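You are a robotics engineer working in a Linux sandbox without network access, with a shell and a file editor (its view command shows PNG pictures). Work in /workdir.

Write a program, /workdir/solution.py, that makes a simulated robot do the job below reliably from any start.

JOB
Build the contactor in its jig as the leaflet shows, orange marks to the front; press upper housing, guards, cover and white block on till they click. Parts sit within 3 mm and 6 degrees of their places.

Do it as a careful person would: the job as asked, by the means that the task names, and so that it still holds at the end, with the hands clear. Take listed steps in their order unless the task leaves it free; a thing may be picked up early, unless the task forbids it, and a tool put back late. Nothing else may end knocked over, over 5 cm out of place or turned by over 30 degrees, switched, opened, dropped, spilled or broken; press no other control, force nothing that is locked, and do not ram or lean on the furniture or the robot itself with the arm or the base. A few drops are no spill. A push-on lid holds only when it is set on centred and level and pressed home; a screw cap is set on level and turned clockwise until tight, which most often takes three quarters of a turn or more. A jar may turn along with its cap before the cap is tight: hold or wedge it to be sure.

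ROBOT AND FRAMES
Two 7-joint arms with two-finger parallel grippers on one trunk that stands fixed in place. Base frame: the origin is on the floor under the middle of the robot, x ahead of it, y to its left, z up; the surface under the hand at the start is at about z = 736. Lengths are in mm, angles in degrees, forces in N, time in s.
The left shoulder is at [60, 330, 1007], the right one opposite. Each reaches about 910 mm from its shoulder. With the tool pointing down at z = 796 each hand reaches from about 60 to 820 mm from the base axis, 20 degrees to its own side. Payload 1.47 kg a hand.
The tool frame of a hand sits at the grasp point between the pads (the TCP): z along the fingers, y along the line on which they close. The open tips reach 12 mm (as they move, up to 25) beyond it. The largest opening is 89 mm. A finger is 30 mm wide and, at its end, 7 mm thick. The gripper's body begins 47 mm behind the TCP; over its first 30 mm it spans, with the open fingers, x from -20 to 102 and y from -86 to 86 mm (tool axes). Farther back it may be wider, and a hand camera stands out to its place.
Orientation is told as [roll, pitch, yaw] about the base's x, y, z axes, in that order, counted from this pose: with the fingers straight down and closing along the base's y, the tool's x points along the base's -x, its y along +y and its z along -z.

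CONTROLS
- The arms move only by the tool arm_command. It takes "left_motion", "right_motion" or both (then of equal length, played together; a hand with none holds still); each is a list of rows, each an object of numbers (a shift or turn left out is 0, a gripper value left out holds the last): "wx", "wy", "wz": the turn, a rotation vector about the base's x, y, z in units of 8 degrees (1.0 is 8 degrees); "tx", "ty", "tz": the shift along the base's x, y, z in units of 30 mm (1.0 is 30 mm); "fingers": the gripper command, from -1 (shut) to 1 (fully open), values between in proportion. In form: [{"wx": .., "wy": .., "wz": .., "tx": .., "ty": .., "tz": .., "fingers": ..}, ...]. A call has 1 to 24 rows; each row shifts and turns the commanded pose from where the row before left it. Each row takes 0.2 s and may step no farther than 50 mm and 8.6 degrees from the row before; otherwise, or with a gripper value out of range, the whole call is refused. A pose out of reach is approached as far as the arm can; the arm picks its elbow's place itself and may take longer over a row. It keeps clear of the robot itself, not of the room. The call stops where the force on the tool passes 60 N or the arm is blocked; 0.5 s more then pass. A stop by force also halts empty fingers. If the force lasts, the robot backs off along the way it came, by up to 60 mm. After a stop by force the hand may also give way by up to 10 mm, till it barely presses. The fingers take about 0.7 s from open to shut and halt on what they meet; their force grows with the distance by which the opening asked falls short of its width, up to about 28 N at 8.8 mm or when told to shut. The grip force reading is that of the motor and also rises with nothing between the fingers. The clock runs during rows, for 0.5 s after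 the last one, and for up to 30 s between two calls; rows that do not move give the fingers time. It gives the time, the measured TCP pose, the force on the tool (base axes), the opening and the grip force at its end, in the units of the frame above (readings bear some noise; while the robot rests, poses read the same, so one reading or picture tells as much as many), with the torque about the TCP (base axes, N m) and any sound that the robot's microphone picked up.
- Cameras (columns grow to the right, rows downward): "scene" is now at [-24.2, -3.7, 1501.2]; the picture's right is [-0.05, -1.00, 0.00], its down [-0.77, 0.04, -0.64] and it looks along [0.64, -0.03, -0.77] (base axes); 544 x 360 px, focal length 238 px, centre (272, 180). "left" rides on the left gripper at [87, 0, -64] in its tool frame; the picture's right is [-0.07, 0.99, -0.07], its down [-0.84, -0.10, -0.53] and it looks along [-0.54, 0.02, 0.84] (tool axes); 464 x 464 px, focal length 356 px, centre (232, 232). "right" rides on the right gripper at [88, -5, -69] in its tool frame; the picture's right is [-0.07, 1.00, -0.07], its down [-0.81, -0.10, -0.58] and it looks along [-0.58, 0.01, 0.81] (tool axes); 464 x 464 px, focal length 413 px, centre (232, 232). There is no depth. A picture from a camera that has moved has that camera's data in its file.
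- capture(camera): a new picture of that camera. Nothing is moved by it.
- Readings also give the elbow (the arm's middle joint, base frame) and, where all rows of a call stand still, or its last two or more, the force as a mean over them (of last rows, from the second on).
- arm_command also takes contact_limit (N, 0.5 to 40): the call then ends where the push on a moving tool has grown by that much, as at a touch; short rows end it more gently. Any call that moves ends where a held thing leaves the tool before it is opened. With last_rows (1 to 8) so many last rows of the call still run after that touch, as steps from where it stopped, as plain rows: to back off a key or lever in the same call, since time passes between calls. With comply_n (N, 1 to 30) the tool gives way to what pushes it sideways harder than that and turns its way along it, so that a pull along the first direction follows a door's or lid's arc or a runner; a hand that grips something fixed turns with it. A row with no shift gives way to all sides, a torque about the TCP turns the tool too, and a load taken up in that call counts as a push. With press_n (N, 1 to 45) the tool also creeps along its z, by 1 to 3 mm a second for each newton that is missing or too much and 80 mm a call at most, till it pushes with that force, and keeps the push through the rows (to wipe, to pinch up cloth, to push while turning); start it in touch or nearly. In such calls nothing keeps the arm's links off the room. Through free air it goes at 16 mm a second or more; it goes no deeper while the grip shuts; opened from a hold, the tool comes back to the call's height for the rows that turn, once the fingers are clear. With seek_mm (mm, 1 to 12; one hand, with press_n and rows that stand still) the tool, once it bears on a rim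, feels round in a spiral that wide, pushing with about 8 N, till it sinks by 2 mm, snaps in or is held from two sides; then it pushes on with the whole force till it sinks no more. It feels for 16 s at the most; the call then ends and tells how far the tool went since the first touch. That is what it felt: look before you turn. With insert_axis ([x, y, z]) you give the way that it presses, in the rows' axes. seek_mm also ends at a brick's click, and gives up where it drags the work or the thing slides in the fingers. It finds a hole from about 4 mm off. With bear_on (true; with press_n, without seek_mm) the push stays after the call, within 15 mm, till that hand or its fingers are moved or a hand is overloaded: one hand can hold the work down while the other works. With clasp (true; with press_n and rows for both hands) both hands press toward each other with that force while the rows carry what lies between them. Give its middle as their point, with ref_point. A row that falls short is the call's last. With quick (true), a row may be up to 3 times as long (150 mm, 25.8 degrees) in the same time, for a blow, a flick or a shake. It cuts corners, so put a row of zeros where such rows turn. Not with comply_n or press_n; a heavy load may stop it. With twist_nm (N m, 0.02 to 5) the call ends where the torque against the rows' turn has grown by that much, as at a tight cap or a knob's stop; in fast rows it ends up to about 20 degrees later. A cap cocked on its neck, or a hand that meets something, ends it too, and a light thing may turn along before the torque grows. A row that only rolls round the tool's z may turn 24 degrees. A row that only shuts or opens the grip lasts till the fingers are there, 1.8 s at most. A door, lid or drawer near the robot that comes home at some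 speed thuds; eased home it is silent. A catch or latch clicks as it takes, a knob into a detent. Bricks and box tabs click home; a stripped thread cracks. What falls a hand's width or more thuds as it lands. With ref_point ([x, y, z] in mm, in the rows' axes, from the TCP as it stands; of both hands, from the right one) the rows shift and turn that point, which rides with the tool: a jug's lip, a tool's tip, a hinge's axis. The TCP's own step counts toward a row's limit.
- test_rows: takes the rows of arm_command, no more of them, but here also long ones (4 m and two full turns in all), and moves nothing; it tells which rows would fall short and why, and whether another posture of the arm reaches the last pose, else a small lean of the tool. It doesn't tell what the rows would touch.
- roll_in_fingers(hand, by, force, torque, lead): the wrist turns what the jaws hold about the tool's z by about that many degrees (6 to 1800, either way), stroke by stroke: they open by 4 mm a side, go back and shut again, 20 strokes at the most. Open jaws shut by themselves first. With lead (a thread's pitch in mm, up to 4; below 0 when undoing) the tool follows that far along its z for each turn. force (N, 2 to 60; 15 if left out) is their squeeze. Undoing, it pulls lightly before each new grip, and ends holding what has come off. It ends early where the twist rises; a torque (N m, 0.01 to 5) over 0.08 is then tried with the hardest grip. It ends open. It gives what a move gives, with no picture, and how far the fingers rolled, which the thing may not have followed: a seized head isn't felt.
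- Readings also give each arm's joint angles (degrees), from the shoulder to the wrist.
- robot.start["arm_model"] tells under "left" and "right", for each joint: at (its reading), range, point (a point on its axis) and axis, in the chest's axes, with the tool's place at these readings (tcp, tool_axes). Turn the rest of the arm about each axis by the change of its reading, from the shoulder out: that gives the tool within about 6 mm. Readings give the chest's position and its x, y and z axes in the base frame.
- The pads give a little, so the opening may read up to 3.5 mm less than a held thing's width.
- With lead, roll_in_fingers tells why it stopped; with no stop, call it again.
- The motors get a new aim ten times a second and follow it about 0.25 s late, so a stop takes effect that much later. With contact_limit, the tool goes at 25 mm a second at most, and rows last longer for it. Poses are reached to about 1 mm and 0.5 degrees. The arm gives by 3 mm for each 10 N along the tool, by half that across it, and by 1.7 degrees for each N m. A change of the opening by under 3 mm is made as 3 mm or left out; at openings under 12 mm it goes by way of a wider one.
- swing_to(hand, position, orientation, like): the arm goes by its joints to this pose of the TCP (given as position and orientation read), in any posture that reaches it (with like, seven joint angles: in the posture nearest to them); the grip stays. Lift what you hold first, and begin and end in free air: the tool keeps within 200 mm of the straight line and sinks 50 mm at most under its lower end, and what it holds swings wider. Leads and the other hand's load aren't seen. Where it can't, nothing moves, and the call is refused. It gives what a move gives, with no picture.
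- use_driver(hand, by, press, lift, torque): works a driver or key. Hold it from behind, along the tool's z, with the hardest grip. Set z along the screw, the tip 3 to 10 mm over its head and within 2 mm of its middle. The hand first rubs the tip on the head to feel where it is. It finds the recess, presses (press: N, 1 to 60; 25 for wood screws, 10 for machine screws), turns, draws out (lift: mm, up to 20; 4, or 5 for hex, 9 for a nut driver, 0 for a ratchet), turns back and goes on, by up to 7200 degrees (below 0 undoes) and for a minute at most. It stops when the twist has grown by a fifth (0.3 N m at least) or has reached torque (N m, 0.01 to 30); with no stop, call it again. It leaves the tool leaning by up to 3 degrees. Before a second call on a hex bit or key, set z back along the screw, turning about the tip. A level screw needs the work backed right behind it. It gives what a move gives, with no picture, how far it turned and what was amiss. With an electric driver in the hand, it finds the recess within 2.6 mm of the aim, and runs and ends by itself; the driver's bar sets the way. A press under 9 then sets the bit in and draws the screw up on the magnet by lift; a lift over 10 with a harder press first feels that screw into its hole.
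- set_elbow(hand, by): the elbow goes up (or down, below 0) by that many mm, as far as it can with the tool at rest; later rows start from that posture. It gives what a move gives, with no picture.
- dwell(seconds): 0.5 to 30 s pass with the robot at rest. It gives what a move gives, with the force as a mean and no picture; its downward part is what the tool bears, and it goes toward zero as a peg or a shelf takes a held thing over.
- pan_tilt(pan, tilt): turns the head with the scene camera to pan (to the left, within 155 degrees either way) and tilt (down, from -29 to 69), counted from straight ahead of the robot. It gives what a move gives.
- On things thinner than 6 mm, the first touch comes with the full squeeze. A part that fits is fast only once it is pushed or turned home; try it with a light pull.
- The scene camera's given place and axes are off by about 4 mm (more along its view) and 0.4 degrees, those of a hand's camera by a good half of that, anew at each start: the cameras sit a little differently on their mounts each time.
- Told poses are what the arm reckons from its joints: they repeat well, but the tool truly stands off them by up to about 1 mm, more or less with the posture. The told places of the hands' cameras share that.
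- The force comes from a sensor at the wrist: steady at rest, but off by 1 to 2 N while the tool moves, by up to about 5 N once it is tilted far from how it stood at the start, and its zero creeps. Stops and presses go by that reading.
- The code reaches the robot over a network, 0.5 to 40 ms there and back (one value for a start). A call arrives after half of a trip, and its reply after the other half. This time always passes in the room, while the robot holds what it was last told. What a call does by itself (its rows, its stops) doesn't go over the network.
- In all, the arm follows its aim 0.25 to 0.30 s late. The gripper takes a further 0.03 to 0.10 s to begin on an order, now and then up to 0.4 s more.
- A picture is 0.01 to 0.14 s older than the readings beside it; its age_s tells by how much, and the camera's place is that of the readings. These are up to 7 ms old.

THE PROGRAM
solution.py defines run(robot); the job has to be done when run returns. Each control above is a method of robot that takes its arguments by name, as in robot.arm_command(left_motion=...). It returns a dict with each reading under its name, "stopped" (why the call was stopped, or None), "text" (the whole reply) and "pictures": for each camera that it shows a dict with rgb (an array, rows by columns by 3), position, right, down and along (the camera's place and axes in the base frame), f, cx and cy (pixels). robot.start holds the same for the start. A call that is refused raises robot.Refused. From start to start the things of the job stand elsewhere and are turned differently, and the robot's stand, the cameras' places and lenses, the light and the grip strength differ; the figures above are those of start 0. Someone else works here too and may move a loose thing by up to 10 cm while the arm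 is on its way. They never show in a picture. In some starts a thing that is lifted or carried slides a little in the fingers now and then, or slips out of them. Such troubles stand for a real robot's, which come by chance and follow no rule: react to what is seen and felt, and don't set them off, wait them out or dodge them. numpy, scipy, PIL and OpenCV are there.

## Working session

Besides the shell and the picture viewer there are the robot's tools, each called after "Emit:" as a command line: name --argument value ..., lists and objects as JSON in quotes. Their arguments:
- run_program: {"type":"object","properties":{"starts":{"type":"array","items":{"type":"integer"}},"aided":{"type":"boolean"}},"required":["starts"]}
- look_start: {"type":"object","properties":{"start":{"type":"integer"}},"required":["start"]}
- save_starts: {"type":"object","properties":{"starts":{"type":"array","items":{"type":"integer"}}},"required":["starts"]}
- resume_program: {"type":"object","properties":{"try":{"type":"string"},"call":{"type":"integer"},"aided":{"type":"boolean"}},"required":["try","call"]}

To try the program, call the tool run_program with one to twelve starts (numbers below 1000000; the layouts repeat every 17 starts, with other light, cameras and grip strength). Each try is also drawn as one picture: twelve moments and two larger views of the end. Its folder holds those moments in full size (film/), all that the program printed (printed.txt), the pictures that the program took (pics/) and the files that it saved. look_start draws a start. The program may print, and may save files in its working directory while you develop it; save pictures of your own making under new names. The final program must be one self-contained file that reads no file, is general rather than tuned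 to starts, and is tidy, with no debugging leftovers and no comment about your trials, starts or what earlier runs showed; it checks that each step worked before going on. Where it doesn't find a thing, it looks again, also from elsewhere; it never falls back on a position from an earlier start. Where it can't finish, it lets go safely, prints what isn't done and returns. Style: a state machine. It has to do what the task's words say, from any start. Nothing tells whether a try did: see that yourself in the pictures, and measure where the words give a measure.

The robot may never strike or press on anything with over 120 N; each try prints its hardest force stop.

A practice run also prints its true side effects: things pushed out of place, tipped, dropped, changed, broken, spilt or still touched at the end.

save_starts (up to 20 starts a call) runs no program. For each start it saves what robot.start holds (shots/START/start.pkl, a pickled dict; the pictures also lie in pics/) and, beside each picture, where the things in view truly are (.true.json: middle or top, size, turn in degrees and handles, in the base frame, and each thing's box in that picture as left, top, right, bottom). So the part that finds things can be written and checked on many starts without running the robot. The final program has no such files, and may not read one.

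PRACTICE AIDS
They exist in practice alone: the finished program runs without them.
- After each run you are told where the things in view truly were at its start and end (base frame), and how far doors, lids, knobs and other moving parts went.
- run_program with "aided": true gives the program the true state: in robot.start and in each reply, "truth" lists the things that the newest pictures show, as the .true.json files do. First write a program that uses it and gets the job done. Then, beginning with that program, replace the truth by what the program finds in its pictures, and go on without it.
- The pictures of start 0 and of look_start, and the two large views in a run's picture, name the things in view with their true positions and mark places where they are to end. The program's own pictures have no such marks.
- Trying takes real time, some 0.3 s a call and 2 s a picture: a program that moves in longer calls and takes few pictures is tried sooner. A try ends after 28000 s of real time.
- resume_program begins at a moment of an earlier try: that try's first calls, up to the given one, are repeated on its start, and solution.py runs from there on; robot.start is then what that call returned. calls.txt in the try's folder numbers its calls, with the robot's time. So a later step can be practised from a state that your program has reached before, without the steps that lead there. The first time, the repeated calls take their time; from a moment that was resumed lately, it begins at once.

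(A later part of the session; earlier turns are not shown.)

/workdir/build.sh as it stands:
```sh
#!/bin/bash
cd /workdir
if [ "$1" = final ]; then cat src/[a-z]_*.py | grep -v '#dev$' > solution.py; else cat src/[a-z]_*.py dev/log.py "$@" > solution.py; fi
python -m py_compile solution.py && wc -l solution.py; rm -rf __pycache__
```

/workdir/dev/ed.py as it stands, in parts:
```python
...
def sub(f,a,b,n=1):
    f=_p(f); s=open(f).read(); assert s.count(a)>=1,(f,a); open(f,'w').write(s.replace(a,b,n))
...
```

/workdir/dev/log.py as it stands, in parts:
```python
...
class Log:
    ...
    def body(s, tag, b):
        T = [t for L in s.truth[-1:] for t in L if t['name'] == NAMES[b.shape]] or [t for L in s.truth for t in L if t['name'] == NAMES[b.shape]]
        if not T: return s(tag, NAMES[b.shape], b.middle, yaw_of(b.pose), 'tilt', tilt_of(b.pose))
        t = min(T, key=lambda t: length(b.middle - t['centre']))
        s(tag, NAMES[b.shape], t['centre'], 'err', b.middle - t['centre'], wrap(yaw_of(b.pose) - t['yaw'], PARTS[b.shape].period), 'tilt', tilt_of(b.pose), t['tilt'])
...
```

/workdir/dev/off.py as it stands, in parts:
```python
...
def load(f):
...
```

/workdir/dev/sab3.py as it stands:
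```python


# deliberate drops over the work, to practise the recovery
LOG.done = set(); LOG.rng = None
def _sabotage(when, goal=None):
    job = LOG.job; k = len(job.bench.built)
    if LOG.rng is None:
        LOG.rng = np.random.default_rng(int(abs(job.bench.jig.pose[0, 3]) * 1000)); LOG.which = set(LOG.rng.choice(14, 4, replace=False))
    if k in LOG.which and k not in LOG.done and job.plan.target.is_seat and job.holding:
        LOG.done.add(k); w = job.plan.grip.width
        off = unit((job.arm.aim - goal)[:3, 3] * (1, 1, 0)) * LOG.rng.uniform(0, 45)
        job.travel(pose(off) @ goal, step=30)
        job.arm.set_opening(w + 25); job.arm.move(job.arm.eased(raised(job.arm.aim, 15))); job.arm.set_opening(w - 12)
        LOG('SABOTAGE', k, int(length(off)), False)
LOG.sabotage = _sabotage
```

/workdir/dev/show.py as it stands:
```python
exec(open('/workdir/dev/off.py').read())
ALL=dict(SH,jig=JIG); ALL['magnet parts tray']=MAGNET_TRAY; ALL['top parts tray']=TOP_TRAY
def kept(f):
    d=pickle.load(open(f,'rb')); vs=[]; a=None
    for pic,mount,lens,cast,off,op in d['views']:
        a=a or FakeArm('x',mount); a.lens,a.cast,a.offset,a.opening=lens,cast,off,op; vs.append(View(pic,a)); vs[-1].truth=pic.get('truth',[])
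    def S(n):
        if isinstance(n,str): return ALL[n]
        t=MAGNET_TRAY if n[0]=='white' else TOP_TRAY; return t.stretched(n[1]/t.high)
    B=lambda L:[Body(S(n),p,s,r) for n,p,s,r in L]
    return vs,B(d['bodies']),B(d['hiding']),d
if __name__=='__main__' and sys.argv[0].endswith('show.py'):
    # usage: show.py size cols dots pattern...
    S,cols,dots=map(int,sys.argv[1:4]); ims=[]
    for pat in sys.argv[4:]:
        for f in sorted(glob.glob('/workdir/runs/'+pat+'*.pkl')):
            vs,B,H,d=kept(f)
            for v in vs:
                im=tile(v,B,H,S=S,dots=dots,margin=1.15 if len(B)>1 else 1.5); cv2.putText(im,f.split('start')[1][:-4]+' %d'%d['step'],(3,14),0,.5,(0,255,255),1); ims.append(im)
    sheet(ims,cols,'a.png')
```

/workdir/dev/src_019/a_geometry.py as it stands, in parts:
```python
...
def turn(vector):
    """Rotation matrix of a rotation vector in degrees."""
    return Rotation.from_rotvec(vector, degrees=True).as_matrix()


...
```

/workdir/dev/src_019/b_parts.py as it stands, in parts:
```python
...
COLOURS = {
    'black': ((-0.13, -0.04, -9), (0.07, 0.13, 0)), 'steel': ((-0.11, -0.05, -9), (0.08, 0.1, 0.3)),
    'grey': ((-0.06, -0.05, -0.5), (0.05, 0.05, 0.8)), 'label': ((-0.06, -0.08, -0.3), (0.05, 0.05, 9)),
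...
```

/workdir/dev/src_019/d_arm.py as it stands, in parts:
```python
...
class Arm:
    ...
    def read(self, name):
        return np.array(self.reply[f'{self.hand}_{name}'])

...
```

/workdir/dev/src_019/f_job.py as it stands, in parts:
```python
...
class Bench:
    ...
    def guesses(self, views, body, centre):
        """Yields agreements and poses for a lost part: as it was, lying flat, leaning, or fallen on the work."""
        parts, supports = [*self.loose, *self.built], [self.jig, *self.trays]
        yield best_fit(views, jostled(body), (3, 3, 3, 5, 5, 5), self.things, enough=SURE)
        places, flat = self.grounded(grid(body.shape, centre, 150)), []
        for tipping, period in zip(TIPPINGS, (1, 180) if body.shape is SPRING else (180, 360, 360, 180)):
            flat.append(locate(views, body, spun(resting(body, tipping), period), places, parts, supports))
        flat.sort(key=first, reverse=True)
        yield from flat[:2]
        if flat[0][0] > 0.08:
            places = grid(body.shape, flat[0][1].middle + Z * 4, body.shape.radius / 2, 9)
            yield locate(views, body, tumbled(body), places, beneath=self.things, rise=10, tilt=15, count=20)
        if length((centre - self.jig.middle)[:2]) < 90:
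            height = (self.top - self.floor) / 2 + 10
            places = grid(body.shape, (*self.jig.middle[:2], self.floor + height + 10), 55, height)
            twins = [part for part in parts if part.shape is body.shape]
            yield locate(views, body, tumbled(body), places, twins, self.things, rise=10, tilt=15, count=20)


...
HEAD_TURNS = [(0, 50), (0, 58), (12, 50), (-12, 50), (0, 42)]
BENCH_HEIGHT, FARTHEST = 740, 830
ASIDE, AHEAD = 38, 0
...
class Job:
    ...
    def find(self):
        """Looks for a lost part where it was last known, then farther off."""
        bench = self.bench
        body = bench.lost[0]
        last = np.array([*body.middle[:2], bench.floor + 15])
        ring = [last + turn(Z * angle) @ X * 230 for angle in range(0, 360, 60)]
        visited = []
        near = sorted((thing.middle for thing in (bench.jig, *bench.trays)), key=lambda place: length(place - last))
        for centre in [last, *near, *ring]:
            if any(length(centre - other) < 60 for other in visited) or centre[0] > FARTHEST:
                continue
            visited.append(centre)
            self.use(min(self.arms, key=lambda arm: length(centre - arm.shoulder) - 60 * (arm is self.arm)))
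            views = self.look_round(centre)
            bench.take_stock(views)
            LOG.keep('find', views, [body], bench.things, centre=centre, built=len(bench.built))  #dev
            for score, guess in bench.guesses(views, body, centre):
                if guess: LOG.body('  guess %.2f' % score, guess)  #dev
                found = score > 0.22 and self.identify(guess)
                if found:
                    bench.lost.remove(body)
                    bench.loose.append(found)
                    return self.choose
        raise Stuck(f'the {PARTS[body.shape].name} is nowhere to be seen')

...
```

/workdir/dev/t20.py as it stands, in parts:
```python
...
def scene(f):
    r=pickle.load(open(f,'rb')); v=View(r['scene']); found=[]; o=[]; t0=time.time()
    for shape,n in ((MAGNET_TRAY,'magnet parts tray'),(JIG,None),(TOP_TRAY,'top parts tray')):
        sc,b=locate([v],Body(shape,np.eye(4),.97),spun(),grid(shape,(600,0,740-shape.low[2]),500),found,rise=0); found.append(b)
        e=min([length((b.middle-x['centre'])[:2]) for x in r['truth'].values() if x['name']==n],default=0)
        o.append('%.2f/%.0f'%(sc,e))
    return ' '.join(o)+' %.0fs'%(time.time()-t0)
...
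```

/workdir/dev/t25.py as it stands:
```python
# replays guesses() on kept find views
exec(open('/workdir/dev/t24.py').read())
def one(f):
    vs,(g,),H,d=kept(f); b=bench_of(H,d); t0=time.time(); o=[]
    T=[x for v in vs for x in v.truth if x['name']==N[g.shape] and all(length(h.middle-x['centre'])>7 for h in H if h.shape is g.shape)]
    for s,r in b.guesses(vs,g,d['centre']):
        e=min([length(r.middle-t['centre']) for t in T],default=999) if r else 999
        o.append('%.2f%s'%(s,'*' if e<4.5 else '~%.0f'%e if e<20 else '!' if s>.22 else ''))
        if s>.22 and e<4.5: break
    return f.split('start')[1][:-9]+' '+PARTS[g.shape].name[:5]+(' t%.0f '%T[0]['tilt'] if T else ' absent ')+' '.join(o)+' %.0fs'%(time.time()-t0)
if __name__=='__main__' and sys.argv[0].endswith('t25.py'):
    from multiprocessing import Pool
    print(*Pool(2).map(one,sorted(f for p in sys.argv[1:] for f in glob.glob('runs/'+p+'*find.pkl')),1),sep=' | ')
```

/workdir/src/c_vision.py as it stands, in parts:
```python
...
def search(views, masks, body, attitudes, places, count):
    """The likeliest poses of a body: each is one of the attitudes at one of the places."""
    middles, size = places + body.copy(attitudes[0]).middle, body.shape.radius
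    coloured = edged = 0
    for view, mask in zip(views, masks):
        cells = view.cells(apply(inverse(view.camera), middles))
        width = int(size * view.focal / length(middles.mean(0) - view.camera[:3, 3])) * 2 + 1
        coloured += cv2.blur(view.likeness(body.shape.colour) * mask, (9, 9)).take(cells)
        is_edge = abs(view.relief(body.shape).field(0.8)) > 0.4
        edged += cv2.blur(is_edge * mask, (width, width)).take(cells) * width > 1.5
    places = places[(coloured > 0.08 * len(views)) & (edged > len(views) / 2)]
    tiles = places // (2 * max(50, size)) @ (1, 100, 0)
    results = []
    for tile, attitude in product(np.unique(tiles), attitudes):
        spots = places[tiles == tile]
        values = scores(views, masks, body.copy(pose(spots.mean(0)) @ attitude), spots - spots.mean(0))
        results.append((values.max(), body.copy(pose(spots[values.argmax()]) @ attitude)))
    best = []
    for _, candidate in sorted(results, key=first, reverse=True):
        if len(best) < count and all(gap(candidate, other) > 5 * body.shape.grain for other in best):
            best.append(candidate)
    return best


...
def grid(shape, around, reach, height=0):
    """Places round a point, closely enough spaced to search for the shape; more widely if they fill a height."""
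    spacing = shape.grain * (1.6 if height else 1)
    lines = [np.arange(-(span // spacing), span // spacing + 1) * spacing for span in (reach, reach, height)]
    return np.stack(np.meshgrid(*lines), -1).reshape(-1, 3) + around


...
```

```bash
cd /workdir && cat > /tmp/e.py <<'EOF'
exec(open('/workdir/dev/ed.py').read())
sub('c_vision.py','''    places = places[(coloured > 0.08 * len(views)) & (edged > len(views) / 2)]
    tiles = places // (2 * max(50, size)) @ (1, 100, 0)
''','''    corner, places = places.min(0), places[(coloured > 0.08 * len(views)) & (edged > len(views) / 2)]
    tiles = (places - corner) // (2 * max(55, size)) @ (1, 100, 0)
''')
EOF
python /tmp/e.py; time timeout 550 python dev/t25.py 019_start168/k049 019_start169/k069 019_start170/k019 019_start172/k080 019_start173/k011 019_start174/k045; python dev/show.py 300 6 1 019_start167/k029 019_start168/k050 019_start172/k081 019_start174/k047
```

```text
168/k049 conta t0 0.07 0.18 0.12 0.19 0.58* 65s | 169/k069 conta t90 0.00 -1.00 -1.00 0.63* 45s | 170/k019 coil t12 0.15 0.07 0.07 0.72* 76s | 172/k080 cover t11 0.13 0.18 0.09 0.41! 0.75* 65s | 173/k011 core t33 0.07 0.17 0.15 0.16 0.57* 82s | 174/k045 conta t104 0.11 0.24! 0.22 0.27! 0.59* 45s
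real	3m23.905s
user	5m49.332s
sys	0m24.436s
```

View /workdir/view/a.png

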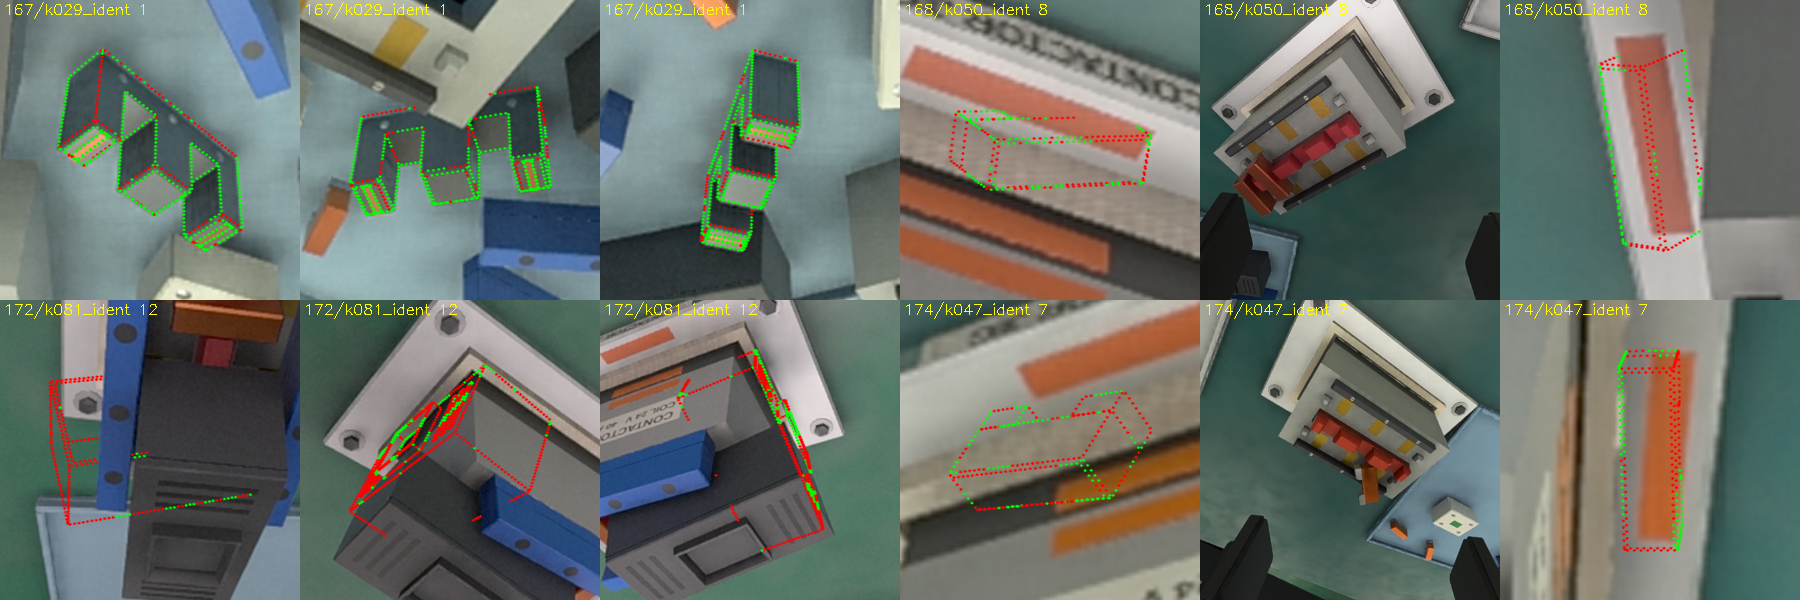

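```bash
cd /workdir && cat dev/t32.py; python dev/t32.py 019_start167/k029; cat dev/t28.py
```

```text
# tones on springs
exec(open('/workdir/dev/show.py').read())
for f in sys.argv[1:]:
    vs,(b,),H,d=kept(glob.glob('runs/'+f+'*.pkl')[0])
    s,b=best_fit(vs,jostled(b),(3,3,3,8,8,8),H)
    for v in vs:
        p,c=b.shape.visible_faces(v.eye_of(b),36); c=v.cells(apply(v.frame_of(b),p*b.scale))
        print(f[-8:],np.percentile(v.tones.reshape(-1,3)[c],[10,50,90],axis=0).T.round(2).tolist(),'%.2f'%v.roughness.take(c).mean(),np.round(compare([v],b,H)[:2],2))
167/k029 [[-0.28, -0.21, -0.02], [0.04, 0.14, 0.19], [-0.85, -0.52, 0.14]] 0.66 [0.77 0.32]
167/k029 [[-0.29, -0.17, 0.01], [-0.03, 0.11, 0.2], [-1.0, -0.56, -0.07]] 0.64 [0.78 0.42]
167/k029 [[-0.3, -0.19, 0.05], [0.02, 0.13, 0.19], [-1.27, -0.49, 0.21]] 0.70 [0.79 0.34]
# agreement / evidence of kept bodies, per part and tag
exec(open('/workdir/dev/show.py').read())
import collections
N={v:k for k,v in SH.items()}
def one(f):
    if 'start113' in f or 'find' in f or 'calib' in f: return []
    d=pickle.load(open(f,'rb'))
    if not any(isinstance(b[0],str) and any(w in b[0] for w in sys.argv[3:]) for b in d['bodies']): return []
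    vs,B,H,d=kept(f); o=[]
    for b in B:
        if b.shape in N and any(w in N[b.shape] for w in sys.argv[3:]):
            e=min([length(b.middle-x['centre']) for v in vs for x in v.truth if x['name']==N[b.shape]],default=99)
            o.append(((N[b.shape],d['tag'],bool(b.riding or e<5)),(agreement(vs,b,H+B),evidence(vs,b,H+B))))
    return o
from multiprocessing import Pool
R=collections.defaultdict(list)
for o in Pool(2).map(one,sorted(glob.glob('runs/%s/k*%s.pkl'%tuple(sys.argv[1:3])))):
    for k,v in o: R[k].append(v)
for k,v in sorted(R.items()): print(*k,len(v),'min %.2f/%.0f med %.2f/%.0f max %.2f/%.0f'%(*np.min(v,0),*np.median(v,0),*np.max(v,0)))
```

```bash
cd /workdir && cat src/d_arm.py src/e_plan.py
```

```text
# ---------------------------------------------------------------- moving

DOWNWARD = np.diag([-1.0, 1.0, -1.0])
OUT_OF_REACH = 'out of reach'
WIDEST, SQUEEZE = 88.8, 12
ARM_LENGTH, WRIST_BACK, WRIST_ASIDE = 648.9, 247, 76
JOINT_STIFFNESS = np.array([1.0, 0.75, 0.6, 0.75, 1.0, 1.5, 0.8]) * 1e6


def tip_reach(opening):
    """How far the fingertips reach beyond the TCP; they swing on links of 55 mm."""
    return np.sqrt(55 ** 2 - (opening / 2 - 9) ** 2) - 29.6


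@cache
def fingers_at(opening):
    tip = pose((0, opening / 2, tip_reach(opening)), DOWNWARD)
    return [Body(FINGER, upright(0, 0, 0, yaw) @ tip, riding=True) for yaw in (0, 180)]


@cache
def finger_corners(opening):
    return np.unique(np.vstack([finger.corners for finger in fingers_at(opening)]), axis=0)


def heading_of(tool):
    """The tool's turn about the vertical."""
    return np.degrees(np.arctan2(-tool[1, 0] - tool[0, 1], tool[1, 1] - tool[0, 0]))


def lean_of(tool):
    """What is left of the tool's turn besides its heading, as a rotation vector."""
    return turn_of(tool[:3, :3] @ DOWNWARD @ turn(-heading_of(tool) * Z))


def row_between(start, goal):
    step = [*(goal[:3, 3] - start[:3, 3]) / 30, *turn_of(goal[:3, :3] @ start[:3, :3].T) / 8]
    return dict(zip(('tx', 'ty', 'tz', 'wx', 'wy', 'wz'), map(float, step)))


class Arm:
    """One arm with its gripper and camera. aim is the commanded pose, from which rows count."""

    def __init__(self, robot, hand):
        self.robot, self.hand, self.reply = robot, hand, robot.start
        self.side = 1 if hand == 'left' else -1
        self.shoulder = np.array([60, 330 * self.side, 1007.0])
        self.offset, self.lens, self.cast = np.zeros(3), np.eye(4), None
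        self.aim, self.clicks, self.failures = self.tool, 0, []
        picture = robot.start['pictures'].get(hand) or robot.capture(camera=hand)['pictures'][hand]
        self.mount = inverse(self.tool) @ View(picture).told

    def read(self, name):
        return np.array(self.reply[f'{self.hand}_{name}'])

    @property
    def tool(self):
        rotation = Rotation.from_euler('xyz', self.read('orientation'), degrees=True).as_matrix()
        return pose(self.read('position') - self.offset, rotation @ DOWNWARD)

    @property
    def opening(self):
        return float(self.read('grip_width'))

    @property
    def is_twisted(self):
        _, _, upper_arm, _, forearm, wrist, _ = self.read('joint angles')
        return max(abs(upper_arm), abs(forearm)) > 70 or wrist < 10

    def match(self, offset):
        """Takes off the readings from now on by how much this arm sees things elsewhere than the other one."""
        self.offset, self.aim = self.offset + offset, pose(-offset) @ self.aim

    def fingers(self):
        return fingers_at(self.opening)

    def look(self):
        return View(self.robot.capture(camera=self.hand)['pictures'][self.hand], self)

    def bearing(self, point):
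        return np.degrees(np.arctan2(*(point - self.shoulder)[1::-1]))

    def winding(self, tool):
        """How far the wrist is wound from its stop, where the camera would look straight outward."""
        return self.side * (heading_of(tool) - self.bearing(tool[:3, 3])) % 360

    def path(self, goals, step=45.0):
        """Poses from the aim through the goals, never winding the wrist across its stop."""
        poses = [self.aim]
        for goal in goals:
            ends = [np.array([*p[:3, 3], *lean_of(p), self.bearing(p[:3, 3]) + self.side * self.winding(p)])
                    for p in (poses[-1], goal)]
            change = ends[1] - ends[0]
            count = int(max(length(change[:3]) / step, (length(change[3:6]) + abs(change[6])) / 8.4)) + 1
            for values in np.linspace(*ends, count + 1)[1:]:
                poses.append(pose(values[:3], turn(values[3:6]) @ turn(Z * values[6]) @ DOWNWARD))
        return poses

    def command(self, rows, **options):
        self.reply = self.robot.arm_command(**{self.hand + '_motion': rows}, **options)
        sounds = self.reply.get('heard') or ''
        self.clicks += sounds.count('snap') - sounds.count('pop')
        LOG.call(self, rows, options)  #dev
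        return self.reply['stopped']

    def move(self, *goals, opening=None, step=45.0, rest=1, loaded=False, **options):
        """Moves through the goals. Returns why the robot stopped early, or None."""
        poses = self.path(goals, step)
        poses += poses[-1:] * rest
        grip = {} if opening is None else {'fingers': float(np.clip(2 * opening / WIDEST - 1, -1, 1))}
        rows = [row_between(start, goal) | grip for start, goal in zip(poses, poses[1:])]
        stopped, done = None, 0
        while done < len(rows) and not stopped:
            stopped, done = self.command(rows[done:done + 24], **options), min(done + 24, len(rows))
            if OUT_OF_REACH in self.reply['text'] and not self.is_at(poses[done]):
                stopped = stopped or OUT_OF_REACH
        if stopped or not (loaded or self.is_at(poses[-1])):
            self.aim = self.tool
        else:
            self.aim = blend(poses[-1], self.tool, 0 if loaded or not goals else 0.5)
        return stopped

    def is_at(self, goal):
        miss = inverse(goal) @ self.tool
        return length(miss[:3, 3]) < 3 and length(turn_of(miss[:3, :3])) < 1.5

    def feel(self, goal, limit=4, step=1.5):
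        """Moves slowly toward the goal until the tool meets something. Returns why it stopped early, or None."""
        return self.move(goal, step=step, rest=0, contact_limit=limit)

    def give(self):
        """How a force (N) and torque (N mm) at the TCP shift (mm) and turn (radians) the tool on its springy joints."""
        model, chain, joints = self.robot.start['arm_model'][self.hand], np.eye(4), []
        for point, axis, change in zip(model['point'], model['axis'], self.read('joint angles') - model['at']):
            point, axis = apply(chain, point), chain[:3, :3] @ axis
            joints.append((point, axis))
            chain = swing(point, axis * change) @ chain
        jacobian = np.array([[*np.cross(axis, apply(chain, model['tcp']) - point), *axis] for point, axis in joints])
        return jacobian.T @ (jacobian / JOINT_STIFFNESS[:, None])

    def bear(self, point, force, firmly=False):
        """With the tool in touch at the point, changes its aim so that the force on it reads as given."""
        def yielding(load):
            return self.give() @ [*load, *np.cross(point - self.tool[:3, 3], load)]

        step, options = yielding(self.read('force') - force), {'rest': 2}
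        if firmly:
            way = unit(yielding(Z)[:3])
            step[:3] -= way * step[2] / way[2]
            options = {'rest': 5, 'press_n': float(np.clip(force @ way, 1, 45)), 'insert_axis': (-way).tolist()}
        goal = pose(self.aim[:3, 3] + step[:3], turn(np.degrees(step[3:])) @ self.aim[:3, :3])
        stopped = self.move(blend(self.aim, goal, 0.5), goal, loaded=True, **options)
        LOG.bear(self, force)  #dev
        return stopped

    def set_opening(self, opening):
        return self.move(opening=opening, rest=2)

    def spare_reach(self, tool):
        shoulder = apply(inverse(tool), self.shoulder)
        return ARM_LENGTH - np.hypot(shoulder[2] + WRIST_BACK, length(shoulder[:2]) - WRIST_ASIDE)

    def strain(self, tool, lift):
        """A cost that grows as the tool leans, the wrist nears its stop, or the arm, there or lifted, its full stretch.

        Poses like those in which the arm has failed cost more.
        """
        if tool[2, 2] > -0.3:
            return np.inf
        lean, unwound = 180 - tilt_of(tool), 180 - abs(self.winding(tool) - 180)
        outward = unit(tool[:2, 2]) @ unit((tool[:3, 3] - self.shoulder)[:2])
        if unwound < 12 or lean > 36 and (outward < 0.4 or unwound < 90):
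            return np.inf
        spare = min(self.spare_reach(tool), self.spare_reach(raised(tool, lift)))
        if not 2 < spare < 380:
            return np.inf
        failures = sum((length((tool - other).T) < (0.4, 0.4, 0.4, 20)).all() for other in self.failures)
        return (lean / 20 + (max(0, lean - 55) / 10) ** 2 + (max(0, 16 - spare) / 5) ** 2
                + (max(0, 55 - unwound) / 20) ** 2 + 3 * failures ** 2)

    def eased(self, tool, pivot=None):
        """The pose, with the fingers leaned outward about a point as far as it takes to reach it."""
        pivot = tool[:3, 3] if pivot is None else pivot
        axis = np.cross(unit((pivot - self.shoulder) * (1, 1, 0)), Z)
        leaned = [swing(pivot, axis * lean) @ tool for lean in range(40)]
        return next((p for p in leaned if self.spare_reach(p) > 15), leaned[-1])

    def viewpoint(self, target, distance, winding, lean=0):
        """The tool pose from which the camera looks at the target, with the wrist kept off its stop."""
        rotation = turn(Z * (self.bearing(target) + self.side * np.clip(winding, 25, 335))) @ turn(Y * lean) @ DOWNWARD
        return self.eased(pose(target - rotation @ apply(self.mount, Z * distance), rotation), target)

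    def rest_pose(self, outward):
        """A pose high over the bench, turned outward about the shoulder, in which the upper arm stands upright."""
        ahead = pose((485, 0, 10), turn(Z * 55 * self.side) @ DOWNWARD)
        return pose(self.shoulder, turn(Z * outward * self.side)) @ ahead

    def straighten(self, outward):
        """Once high over the bench, goes to the rest pose by the joints, undoing the twist that they have gathered."""
        goal = self.rest_pose(outward)
        if self.tool[2, 3] > goal[2, 3] - 40:
            with suppress(self.robot.Refused):
                self.reply = self.robot.swing_to(hand=self.hand, position=goal[:3, 3].tolist(),
                                                 orientation=[0, 0, float(heading_of(goal))],
                                                 like=[-outward, 0, 0, 110, 0, 70, -125])
        LOG.call(self, [], {'swing': outward})  #dev
        self.aim = self.tool


# ---------------------------------------------------------------- choosing a grip

PAD_POINTS = np.array([(x, 0, -z) for x in range(-13, 14) for z in np.arange(3.5, 8, 0.5)])
PAD_MARGINS = np.min([-2 - PAD_POINTS[:, 2], 15 - abs(PAD_POINTS[:, 0]), 0.7 * (9.3 - abs(PAD_POINTS) @ (1, 0, -1))], 0)


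class Grip(NamedTuple):
    """The tool's pose in the part's frame, the width between the pads, and how deep they reach."""
    cost: float
    pose: np.ndarray
    width: float
    depth: float


class Target(NamedTuple):
    """A pose to bring a part to, from a height above it: its seat, or a place on a tray's floor to grip it anew."""
    cost: float
    pose: np.ndarray
    lift: float
    floor: float = None

    @property
    def is_seat(self):
        return self.floor is None


class Stance(NamedTuple):
    """An arm with its fingers turned one way to a part, about the least that it strains, and the poses it reaches."""
    cost: float
    least: float
    arm: Arm
    hold: Hold
    axes: np.ndarray
    sources: list
    targets: list


class Plan(NamedTuple):
    cost: float
    arm: Arm
    body: Body
    grip: Grip
    opening: float
    target: Target


def tool_axes(closing, lean):
    along = turn(closing * lean) @ (Y if closing[2] else -Z)
    return np.column_stack([np.cross(closing, along), closing, along])


def lowest_finger(tool, opening):
    return tool[2, 3] + (finger_corners(opening) @ tool[2, :3]).min()


def grips_with(body, hold, axes):
    """Yields the grips on a hold with the tool so turned. The bite is the radius of the spot that a pad covers."""
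    half = np.multiply(hold.size, body.scale / 2)
    width, middle = 2 * half @ hold.axis, Z * (hold.top * body.scale - half[2])
    entry, foot = 1 / (abs(axes[:, 2]) / half).max(), body.corners[:, 2].min()
    for depth, aside in product(np.arange(hold.depth * body.scale, -3, -1.2), (0, -3, 3, -5, 5, -7, 7, -9, 9, -11, 11)):
        on_part = (half - abs((PAD_POINTS + (aside, 0, depth - entry)) @ axes.T))[:, hold.axis == 0].min(1)
        bite = np.minimum(on_part, PAD_MARGINS).max()
        where = pose(middle + axes @ (aside, 0, depth - entry - tip_reach(width)), axes)
        if bite >= hold.bite and lowest_finger(body.pose @ where, width) > foot:
            cost = 7 * (1 - depth / hold.depth / body.scale) + abs(aside) / 5 + max(0, 2 - bite) * 6
            yield Grip(cost, where, width, depth)


class Surroundings:
    """The things that the hand has to keep clear of."""

    def __init__(self, things):
        self.things = things
        self.points = np.vstack([thing.point(thing.shape.points[::3]) for thing in things])
        self.corners = np.unique(np.vstack([Z, *(thing.corners for thing in things if thing.shape in PARTS)]), axis=0)

    def distances(self, tool, openings):
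        """Yields the hand's distances from things; those from what the parts stand on count for more."""
        fingers = [finger.copy(tool @ finger.pose) for width in openings for finger in fingers_at(min(width, WIDEST))]
        palm = Body(PALM, tool)
        hand = np.vstack([*(finger.point(FINGER.points) for finger in fingers), palm.corners])
        for thing in self.things:
            yield thing.distance(hand) * (1 if thing.shape in PARTS else 1.7)
        yield palm.distance(self.points) - 3
        for finger in fingers:
            yield finger.distance(self.corners)

    def crowding(self, tool, *openings):
        """A cost that grows as the hand comes near things."""
        room = 3.5
        for distance in self.distances(tool, openings):
            room = min(room, distance)
            if room < 0.3:
                return np.inf
        return (3.5 - room) ** 2 / 2


def same_poses(part, where):
    return [where @ upright(0, 0, 0, yaw) for yaw in range(0, 360, part.period)]


def cheapest(options, extra, limit):
    """The best (cost, item) under the limit, once an extra cost is added that is only worked out where it matters."""
    best = limit, None
    for cost, item in sorted(options, key=first):
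        if cost < best[0]:
            best = min(best, (cost + extra(item), item), key=first)
    return best


def settings(arm, grip, targets):
    """Yields costs and targets for a part in this grip, raised where the fingers would meet the tray before it."""
    for target in targets:
        if target.pose[2, :3] @ grip.pose[:3, 2] < -0.3:
            tips = lowest_finger(target.pose @ grip.pose, grip.width)
            drop = 0 if target.is_seat else max(0, target.floor + 1 - tips)
            where = raised(target.pose, drop)
            cost = target.cost + drop + (drop / 4) ** 2 + arm.strain(where @ grip.pose, target.lift)
            yield cost, target._replace(pose=where)


def plan_setting(arm, grip, targets, surroundings, limit):
    """The cheapest of the targets for a part in this grip."""
    return cheapest(settings(arm, grip, targets),
                    lambda target: surroundings.crowding(target.pose @ grip.pose, grip.width, grip.width + 5), limit)


def plan_taking(arm, grip, sources, surroundings, limit):
    """The cheapest of a part's like poses to take it in with this grip, together with the opening to come with."""
    strains = [arm.strain(source @ grip.pose, 30) for source in sources]
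    ways = [(strain + (14 - play) / 6, (source, grip.width + play))
            for strain, source in zip(strains, sources) for play in (14, 7)]
    return cheapest(ways, lambda way: surroundings.crowding(way[0] @ grip.pose, grip.width, way[1]), limit)


def stances(arms, body, targets):
    """Yields the ways in which an arm can point its fingers at the body and then at some of the targets."""
    part = PARTS[body.shape]
    for (rank, hold), flip, lean, arm in product(enumerate(part.holds), (1, -1), range(-180, 180, 5), arms):
        axes = tool_axes(flip * hold.axis, lean)
        grip = pose(Z * (hold.top - hold.size[2] / 2) * body.scale - 25 * axes[:, 2], axes)
        sources = [(arm.strain(source @ grip, 30), source) for source in same_poses(part, body.pose)]
        if min(map(first, sources)) < np.inf:
            goals = [(target.cost + arm.strain(target.pose @ grip, target.lift), target) for target in targets]
            detour = length(body.middle - arm.shoulder) - min(length(body.middle - other.shoulder) for other in arms)
            least = max(0, min(map(first, sources)) + min(map(first, goals)) - 1)
            yield Stance(2 * rank + detour / 50, least, arm, hold, axes,
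                         *([item for cost, item in options if cost < np.inf] for options in (sources, goals)))


def plan_transfer(arms, body, targets, surroundings, limit):
    """The cheapest way under the limit for one of the arms to take the body to one of the targets, or None."""
    best, itself = None, Surroundings([body.copy(np.eye(4))])
    options = stances(arms, body, targets) if targets else []
    for stance in sorted(options, key=lambda stance: stance.cost + stance.least):
        if stance.cost + stance.least >= limit:
            break
        for grip in sorted(grips_with(body.copy(stance.sources[0]), stance.hold, stance.axes), key=first):
            cost = stance.cost + grip.cost
            if cost + stance.least >= limit:
                break
            taking, way = plan_taking(stance.arm, grip, stance.sources, surroundings, limit - cost)
            if way and itself.crowding(grip.pose, grip.width + 3) < np.inf:
                setting, target = plan_setting(stance.arm, grip, stance.targets, surroundings, limit - cost - taking)
                if target:
                    limit = cost + taking + setting
                    best = Plan(limit, stance.arm, body.copy(way[0]), grip, way[1], target)
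    return best


def plan_press(arms, body, working):
    """The arm, and its tool's pose, with the fingertips set on the body where it is pressed home."""
    press, options = PARTS[body.shape].press, []
    for arm, flip, lean in product(arms, (1, -1), range(-20, 21, 5)):
        axes = tool_axes(flip * press.axis, lean)
        corner = axes @ (-13 * np.sign(axes[2, 0].round(3)), 0, tip_reach(press.opening * body.scale))
        tool = upright(*body.point(Z * press.height), yaw_of(body.pose)) @ pose(-corner, axes)
        options.append((arm.strain(tool, 22) + abs(lean) + 3 * (arm is not working), arm, tool))
    return min(options, key=first)[1:]
```

```bash
cd /workdir && python - <<'EOF'
import json,glob
for f in sorted(glob.glob('shots/*/pics/*scene.true.json'),key=lambda f:int(f.split('/')[1]))[:17]:
    d=json.load(open(f)); d=d if isinstance(d,list) else d.get('things',d)
    parts=('lower housing','laminated core','contactor coil','return spring','armature','contact bridge','upper housing','terminal guard','arc cover','auxiliary block','magnet parts tray','top parts tray')
    print(f.split('/')[1],[(t['name'],t.get('centre'),t.get('size')) if t['name']!='jig' else t.get('centre') for t in d if t['name'] not in parts])
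EOF
python dev/show.py 300 6 0 019_start171/k028; python - <<'EOF'
import pickle,glob,cv2,numpy as np
ims=[]
for f in sorted(glob.glob('/workdir/runs/019_start171/k0[23]*find.pkl')):
    d=pickle.load(open(f,'rb')); print(d['centre'].round(),end=' ')
    ims.append(np.vstack([cv2.resize(v[0]['rgb'],(220,220)) for v in d['views']]))
cv2.imwrite('/workdir/view/a.png',np.hstack(ims)[...,::-1])
EOF
```

```text
0 []
1 []
2 []
3 []
4 []
5 []
6 []
7 []
8 []
9 [('leaflet', [895.0, -85.0, 866.0], [421.0, 193.0, 266.0])]
10 []
11 []
12 []
13 []
14 []
15 []
16 []
[626. 144. 756.] [579. 350. 745.] [ 639. -124.  742.] [741. 343. 756.] [511. 343. 756.] [396. 144. 756.] [511. -55. 756.] [741. -55. 756.] 
```

View /workdir/view/a.png

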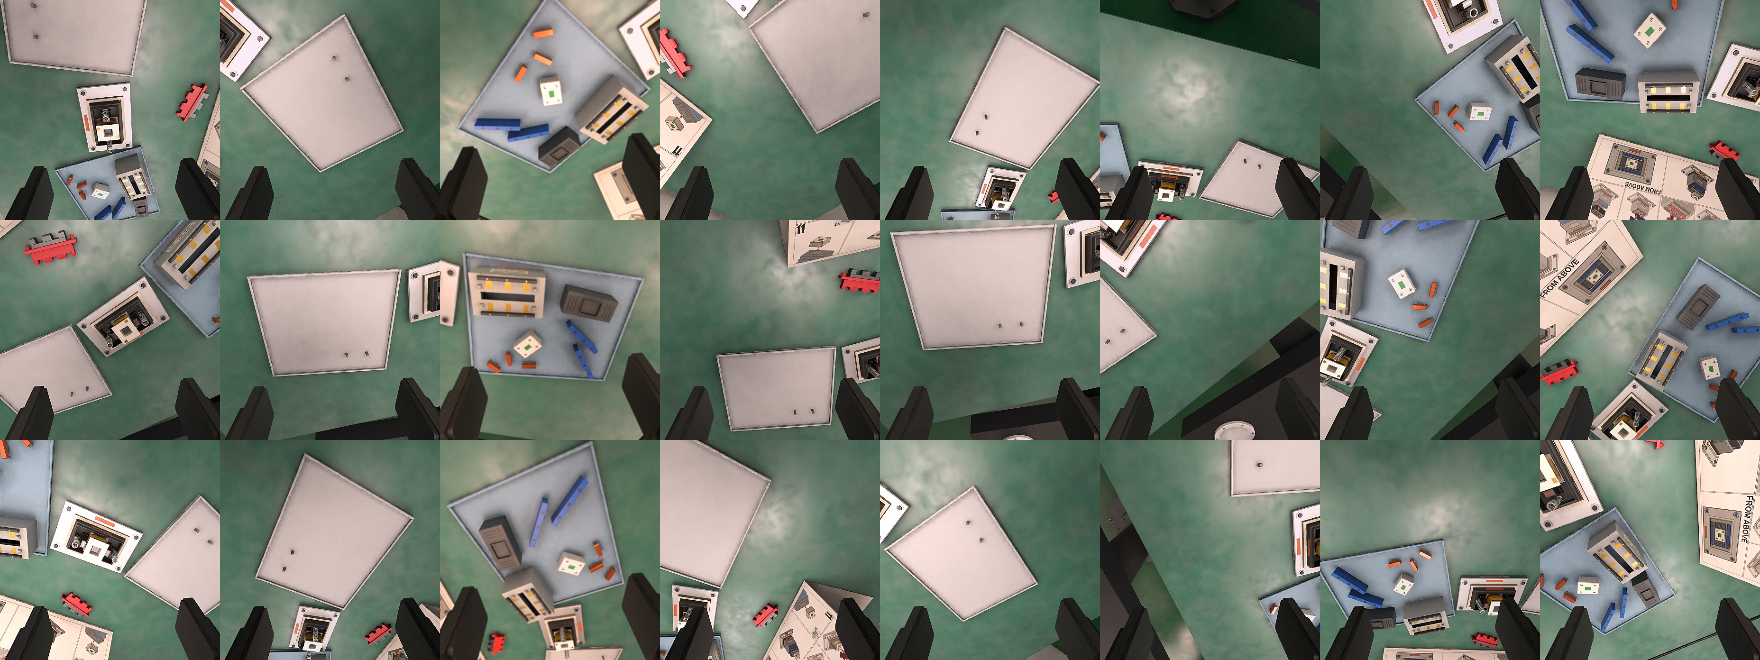

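```bash
cd /workdir && python - <<'EOF'
import pickle,glob,cv2,numpy as np
ims=[cv2.imread(glob.glob('shots/%d/pics/*scene.png'%n)[0]) for n in (0,1,2,9,4,5)]
cv2.imwrite('view/a.png',np.vstack([np.hstack(ims[:3]),np.hstack(ims[3:])]))
seen={}
for r in sorted(glob.glob('runs/01[3-9]_start*')):
    n=int(r.split('start')[1])
    if n%17 in seen: continue
    j=None
    for f in sorted(glob.glob(r+'/k00*pkl')):
        for v in pickle.load(open(f,'rb'))['views']:
            for t in v[0].get('truth',[]):
                if t['name']=='jig': j=t
                if t['name']=='leaflet': seen[n%17]=t
    if n%17 in seen: print(n,n%17,{k:v for k,v in seen[n%17].items() if k not in('name','box')},j and (j['centre'],j['yaw']))
EOF
```

```text
103 1 {'centre': [951.0, 73.0, 871.0], 'size': [427.0, 196.0, 270.0], 'yaw': -89.0, 'tilt': 0, 'foot_top_z': [736.0, 1006.0]} None
105 3 {'centre': [952.0, -190.0, 867.0], 'size': [400.0, 183.0, 252.0], 'yaw': -94.0, 'tilt': 0, 'foot_top_z': [741.0, 993.0]} None
106 4 {'centre': [939.0, 85.0, 862.0], 'size': [406.0, 186.0, 257.0], 'yaw': -80.0, 'tilt': 0, 'foot_top_z': [734.0, 991.0]} None
108 6 {'centre': [904.0, -194.0, 884.0], 'size': [436.0, 200.0, 275.0], 'yaw': -111.0, 'tilt': 0, 'foot_top_z': [747.0, 1022.0]} None
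110 8 {'centre': [930.0, -226.0, 864.0], 'size': [397.0, 182.0, 251.0], 'yaw': -83.0, 'tilt': 0, 'foot_top_z': [739.0, 989.0]} None
111 9 {'centre': [895.0, -85.0, 866.0], 'size': [421.0, 193.0, 266.0], 'yaw': -81.0, 'tilt': 0, 'foot_top_z': [733.0, 999.0]} None
112 10 {'centre': [896.0, 194.0, 870.0], 'size': [427.0, 196.0, 270.0], 'yaw': -83.0, 'tilt': 0, 'foot_top_z': [735.0, 1005.0]} None
113 11 {'centre': [911.0, -43.0, 889.0], 'size': [453.0, 208.0, 286.0], 'yaw': -72.0, 'tilt': 0, 'foot_top_z': [746.0, 1032.0]} None
114 12 {'centre': [908.0, 32.0, 885.0], 'size': [431.0, 198.0, 272.0], 'yaw': -86.0, 'tilt': 0, 'foot_top_z': [749.0, 1021.0]} None
116 14 {'centre': [924.0, 53.0, 857.0], 'size': [393.0, 180.0, 248.0], 'yaw': -91.0, 'tilt': 0, 'foot_top_z': [733.0, 981.0]} None
117 15 {'centre': [975.0, -57.0, 879.0], 'size': [418.0, 192.0, 264.0], 'yaw': -98.0, 'tilt': 0, 'foot_top_z': [747.0, 1011.0]} None
118 16 {'centre': [886.0, -76.0, 869.0], 'size': [402.0, 185.0, 254.0], 'yaw': -99.0, 'tilt': 0, 'foot_top_z': [742.0, 996.0]} None
119 0 {'centre': [946.0, 60.0, 863.0], 'size': [403.0, 185.0, 255.0], 'yaw': -77.0, 'tilt': 0, 'foot_top_z': [735.0, 990.0]} None
124 5 {'centre': [908.0, -7.0, 886.0], 'size': [452.0, 207.0, 285.0], 'yaw': -87.0, 'tilt': 0, 'foot_top_z': [743.0, 1029.0]} None
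132 13 {'centre': [1012.0, 38.0, 879.0], 'size': [434.0, 199.0, 274.0], 'yaw': -88.0, 'tilt': 0, 'foot_top_z': [742.0, 1016.0]} None
138 2 {'centre': [964.0, -202.0, 870.0], 'size': [410.0, 188.0, 259.0], 'yaw': -98.0, 'tilt': 0, 'foot_top_z': [740.0, 999.0]} None
143 7 {'centre': [1012.0, 93.0, 879.0], 'size': [441.0, 202.0, 279.0], 'yaw': -67.0, 'tilt': 0, 'foot_top_z': [740.0, 1019.0]} None
```

View /workdir/view/a.png

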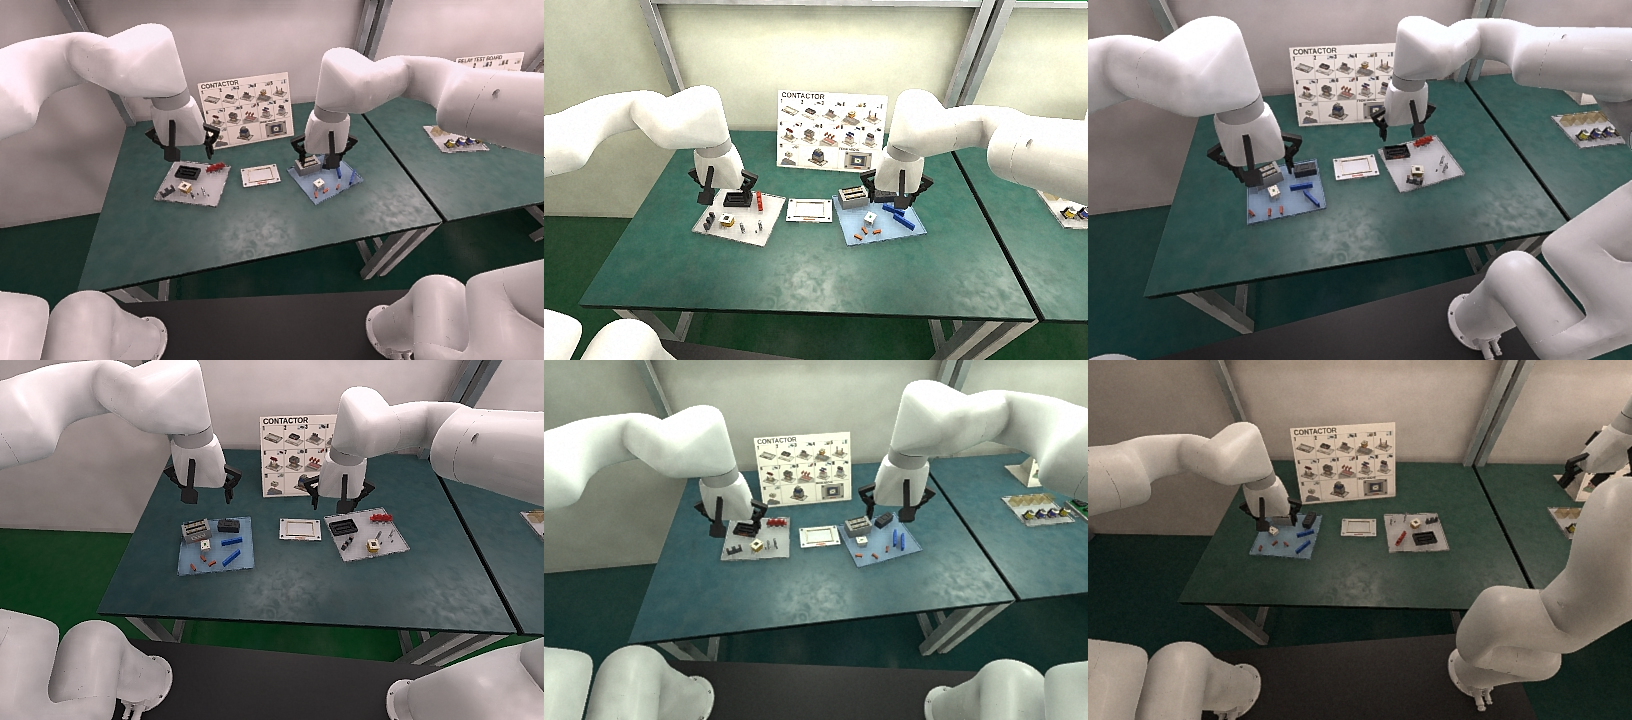

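```bash
cd /workdir && cat > /tmp/e.py <<'EOF'
exec(open('/workdir/dev/ed.py').read())
sub('f_job.py',"grid(body.shape, centre, 150)","grid(body.shape, centre, 190)")
sub('f_job.py',"ring = [last + turn(Z * angle) @ X * 230 for angle in range(0, 360, 60)]","ring = [np.minimum(last + turn(Z * angle) @ X * 230, (FARTHEST, np.inf, np.inf)) for angle in range(0, 360, 60)]")
sub('f_job.py',"for other in visited) or centre[0] > FARTHEST:","for other in visited):")
sub('f_job.py',"BENCH_HEIGHT, FARTHEST = 740, 830","BENCH_HEIGHT, FARTHEST = 740, 780")
sub('b_parts.py',"'steel': ((-0.11, -0.05, -9), (0.08, 0.1, 0.3))","'steel': ((-0.24, -0.08, -9), (0.08, 0.16, 0.3))")
EOF
python dev/t28.py '01[89]*' '*' core armature > /tmp/before; python /tmp/e.py; python dev/t28.py '01[89]*' '*' core armature > /tmp/after; paste /tmp/before <(cut -d' ' -f5- /tmp/after); python dev/t25.py 019_start171/k028 019_start167/k028 019_start173/k011
```

```text
armature align True 16 min 0.58/59 med 0.68/66 max 0.82/142	min 0.59/59 med 0.69/67 max 0.82/142
armature close True 22 min 0.64/216 med 0.75/251 max 0.80/316	min 0.66/216 med 0.75/255 max 0.80/316
armature hover True 22 min 0.64/99 med 0.79/114 max 0.85/171	min 0.66/101 med 0.79/114 max 0.85/171
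armature ident False 2 min 0.20/-99 med 0.22/-87 max 0.23/-75	min 0.21/-101 med 0.22/-90 max 0.23/-78
armature ident True 9 min 0.41/78 med 0.72/385 max 0.75/435	min 0.42/80 med 0.72/385 max 0.75/435
armature inspect True 11 min 0.69/197 med 0.75/235 max 0.77/262	min 0.69/197 med 0.75/236 max 0.77/265
armature survey True 16 min 0.62/286 med 0.69/347 max 0.75/401	min 0.62/286 med 0.69/347 max 0.75/401
laminated core align True 33 min 0.00/-5 med 0.46/32 max 0.70/89	33 min 0.00/-5 med 0.60/37 max 0.75/106
laminated core close True 23 min 0.52/141 med 0.78/248 max 0.87/358	23 min 0.58/157 med 0.78/251 max 0.87/358
laminated core hover True 23 min 0.37/56 med 0.83/120 max 0.87/139	23 min 0.38/59 med 0.84/123 max 0.88/141
laminated core ident False 8 min 0.01/-151 med 0.13/-88 max 0.22/-23	8 min 0.02/-170 med 0.14/-92 max 0.22/-36
laminated core ident True 13 min 0.15/21 med 0.44/179 max 0.82/408	13 min 0.39/54 med 0.56/249 max 0.83/408
laminated core inspect True 14 min 0.58/150 med 0.69/183 max 0.77/225	14 min 0.65/170 med 0.72/190 max 0.78/228
laminated core survey True 16 min 0.65/265 med 0.70/314 max 0.74/368	16 min 0.65/266 med 0.70/322 max 0.75/369
167/k028 core t0 0.63* 0s | 171/k028 armat t100 0.00 0.60* 6s | 173/k011 core t33 0.07 0.25! 0.18 0.24! 0.58* 95s
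```

```bash
cd /workdir && ./build.sh dev/sab3.py && cat dev/b.sh
```

```text
1897 solution.py
#!/bin/bash
python /workdir/dev/brief.py "$1" ${2:-60} | grep -Ev '^    [0-9]+ [a-z ]+ 0 : \S+ . \S+ \| built 0... \| #[0-9]+ t[0-9]+ left the tool \| built 0... $' | sed -E 's/SABOTAGE [0-9]* [0-9]* [TF][a-z]* \| //; s/DROPPED (\[[^]]*\]) [0-9]*/D/g; s/GONE \[[^|]*/GONE /g; s/#[0-9]+ t[0-9]+ thud \| //; s/align 0\.[3-9]. \| //g; s/ \| /|/g' | cut -c1-${3:-420}
```

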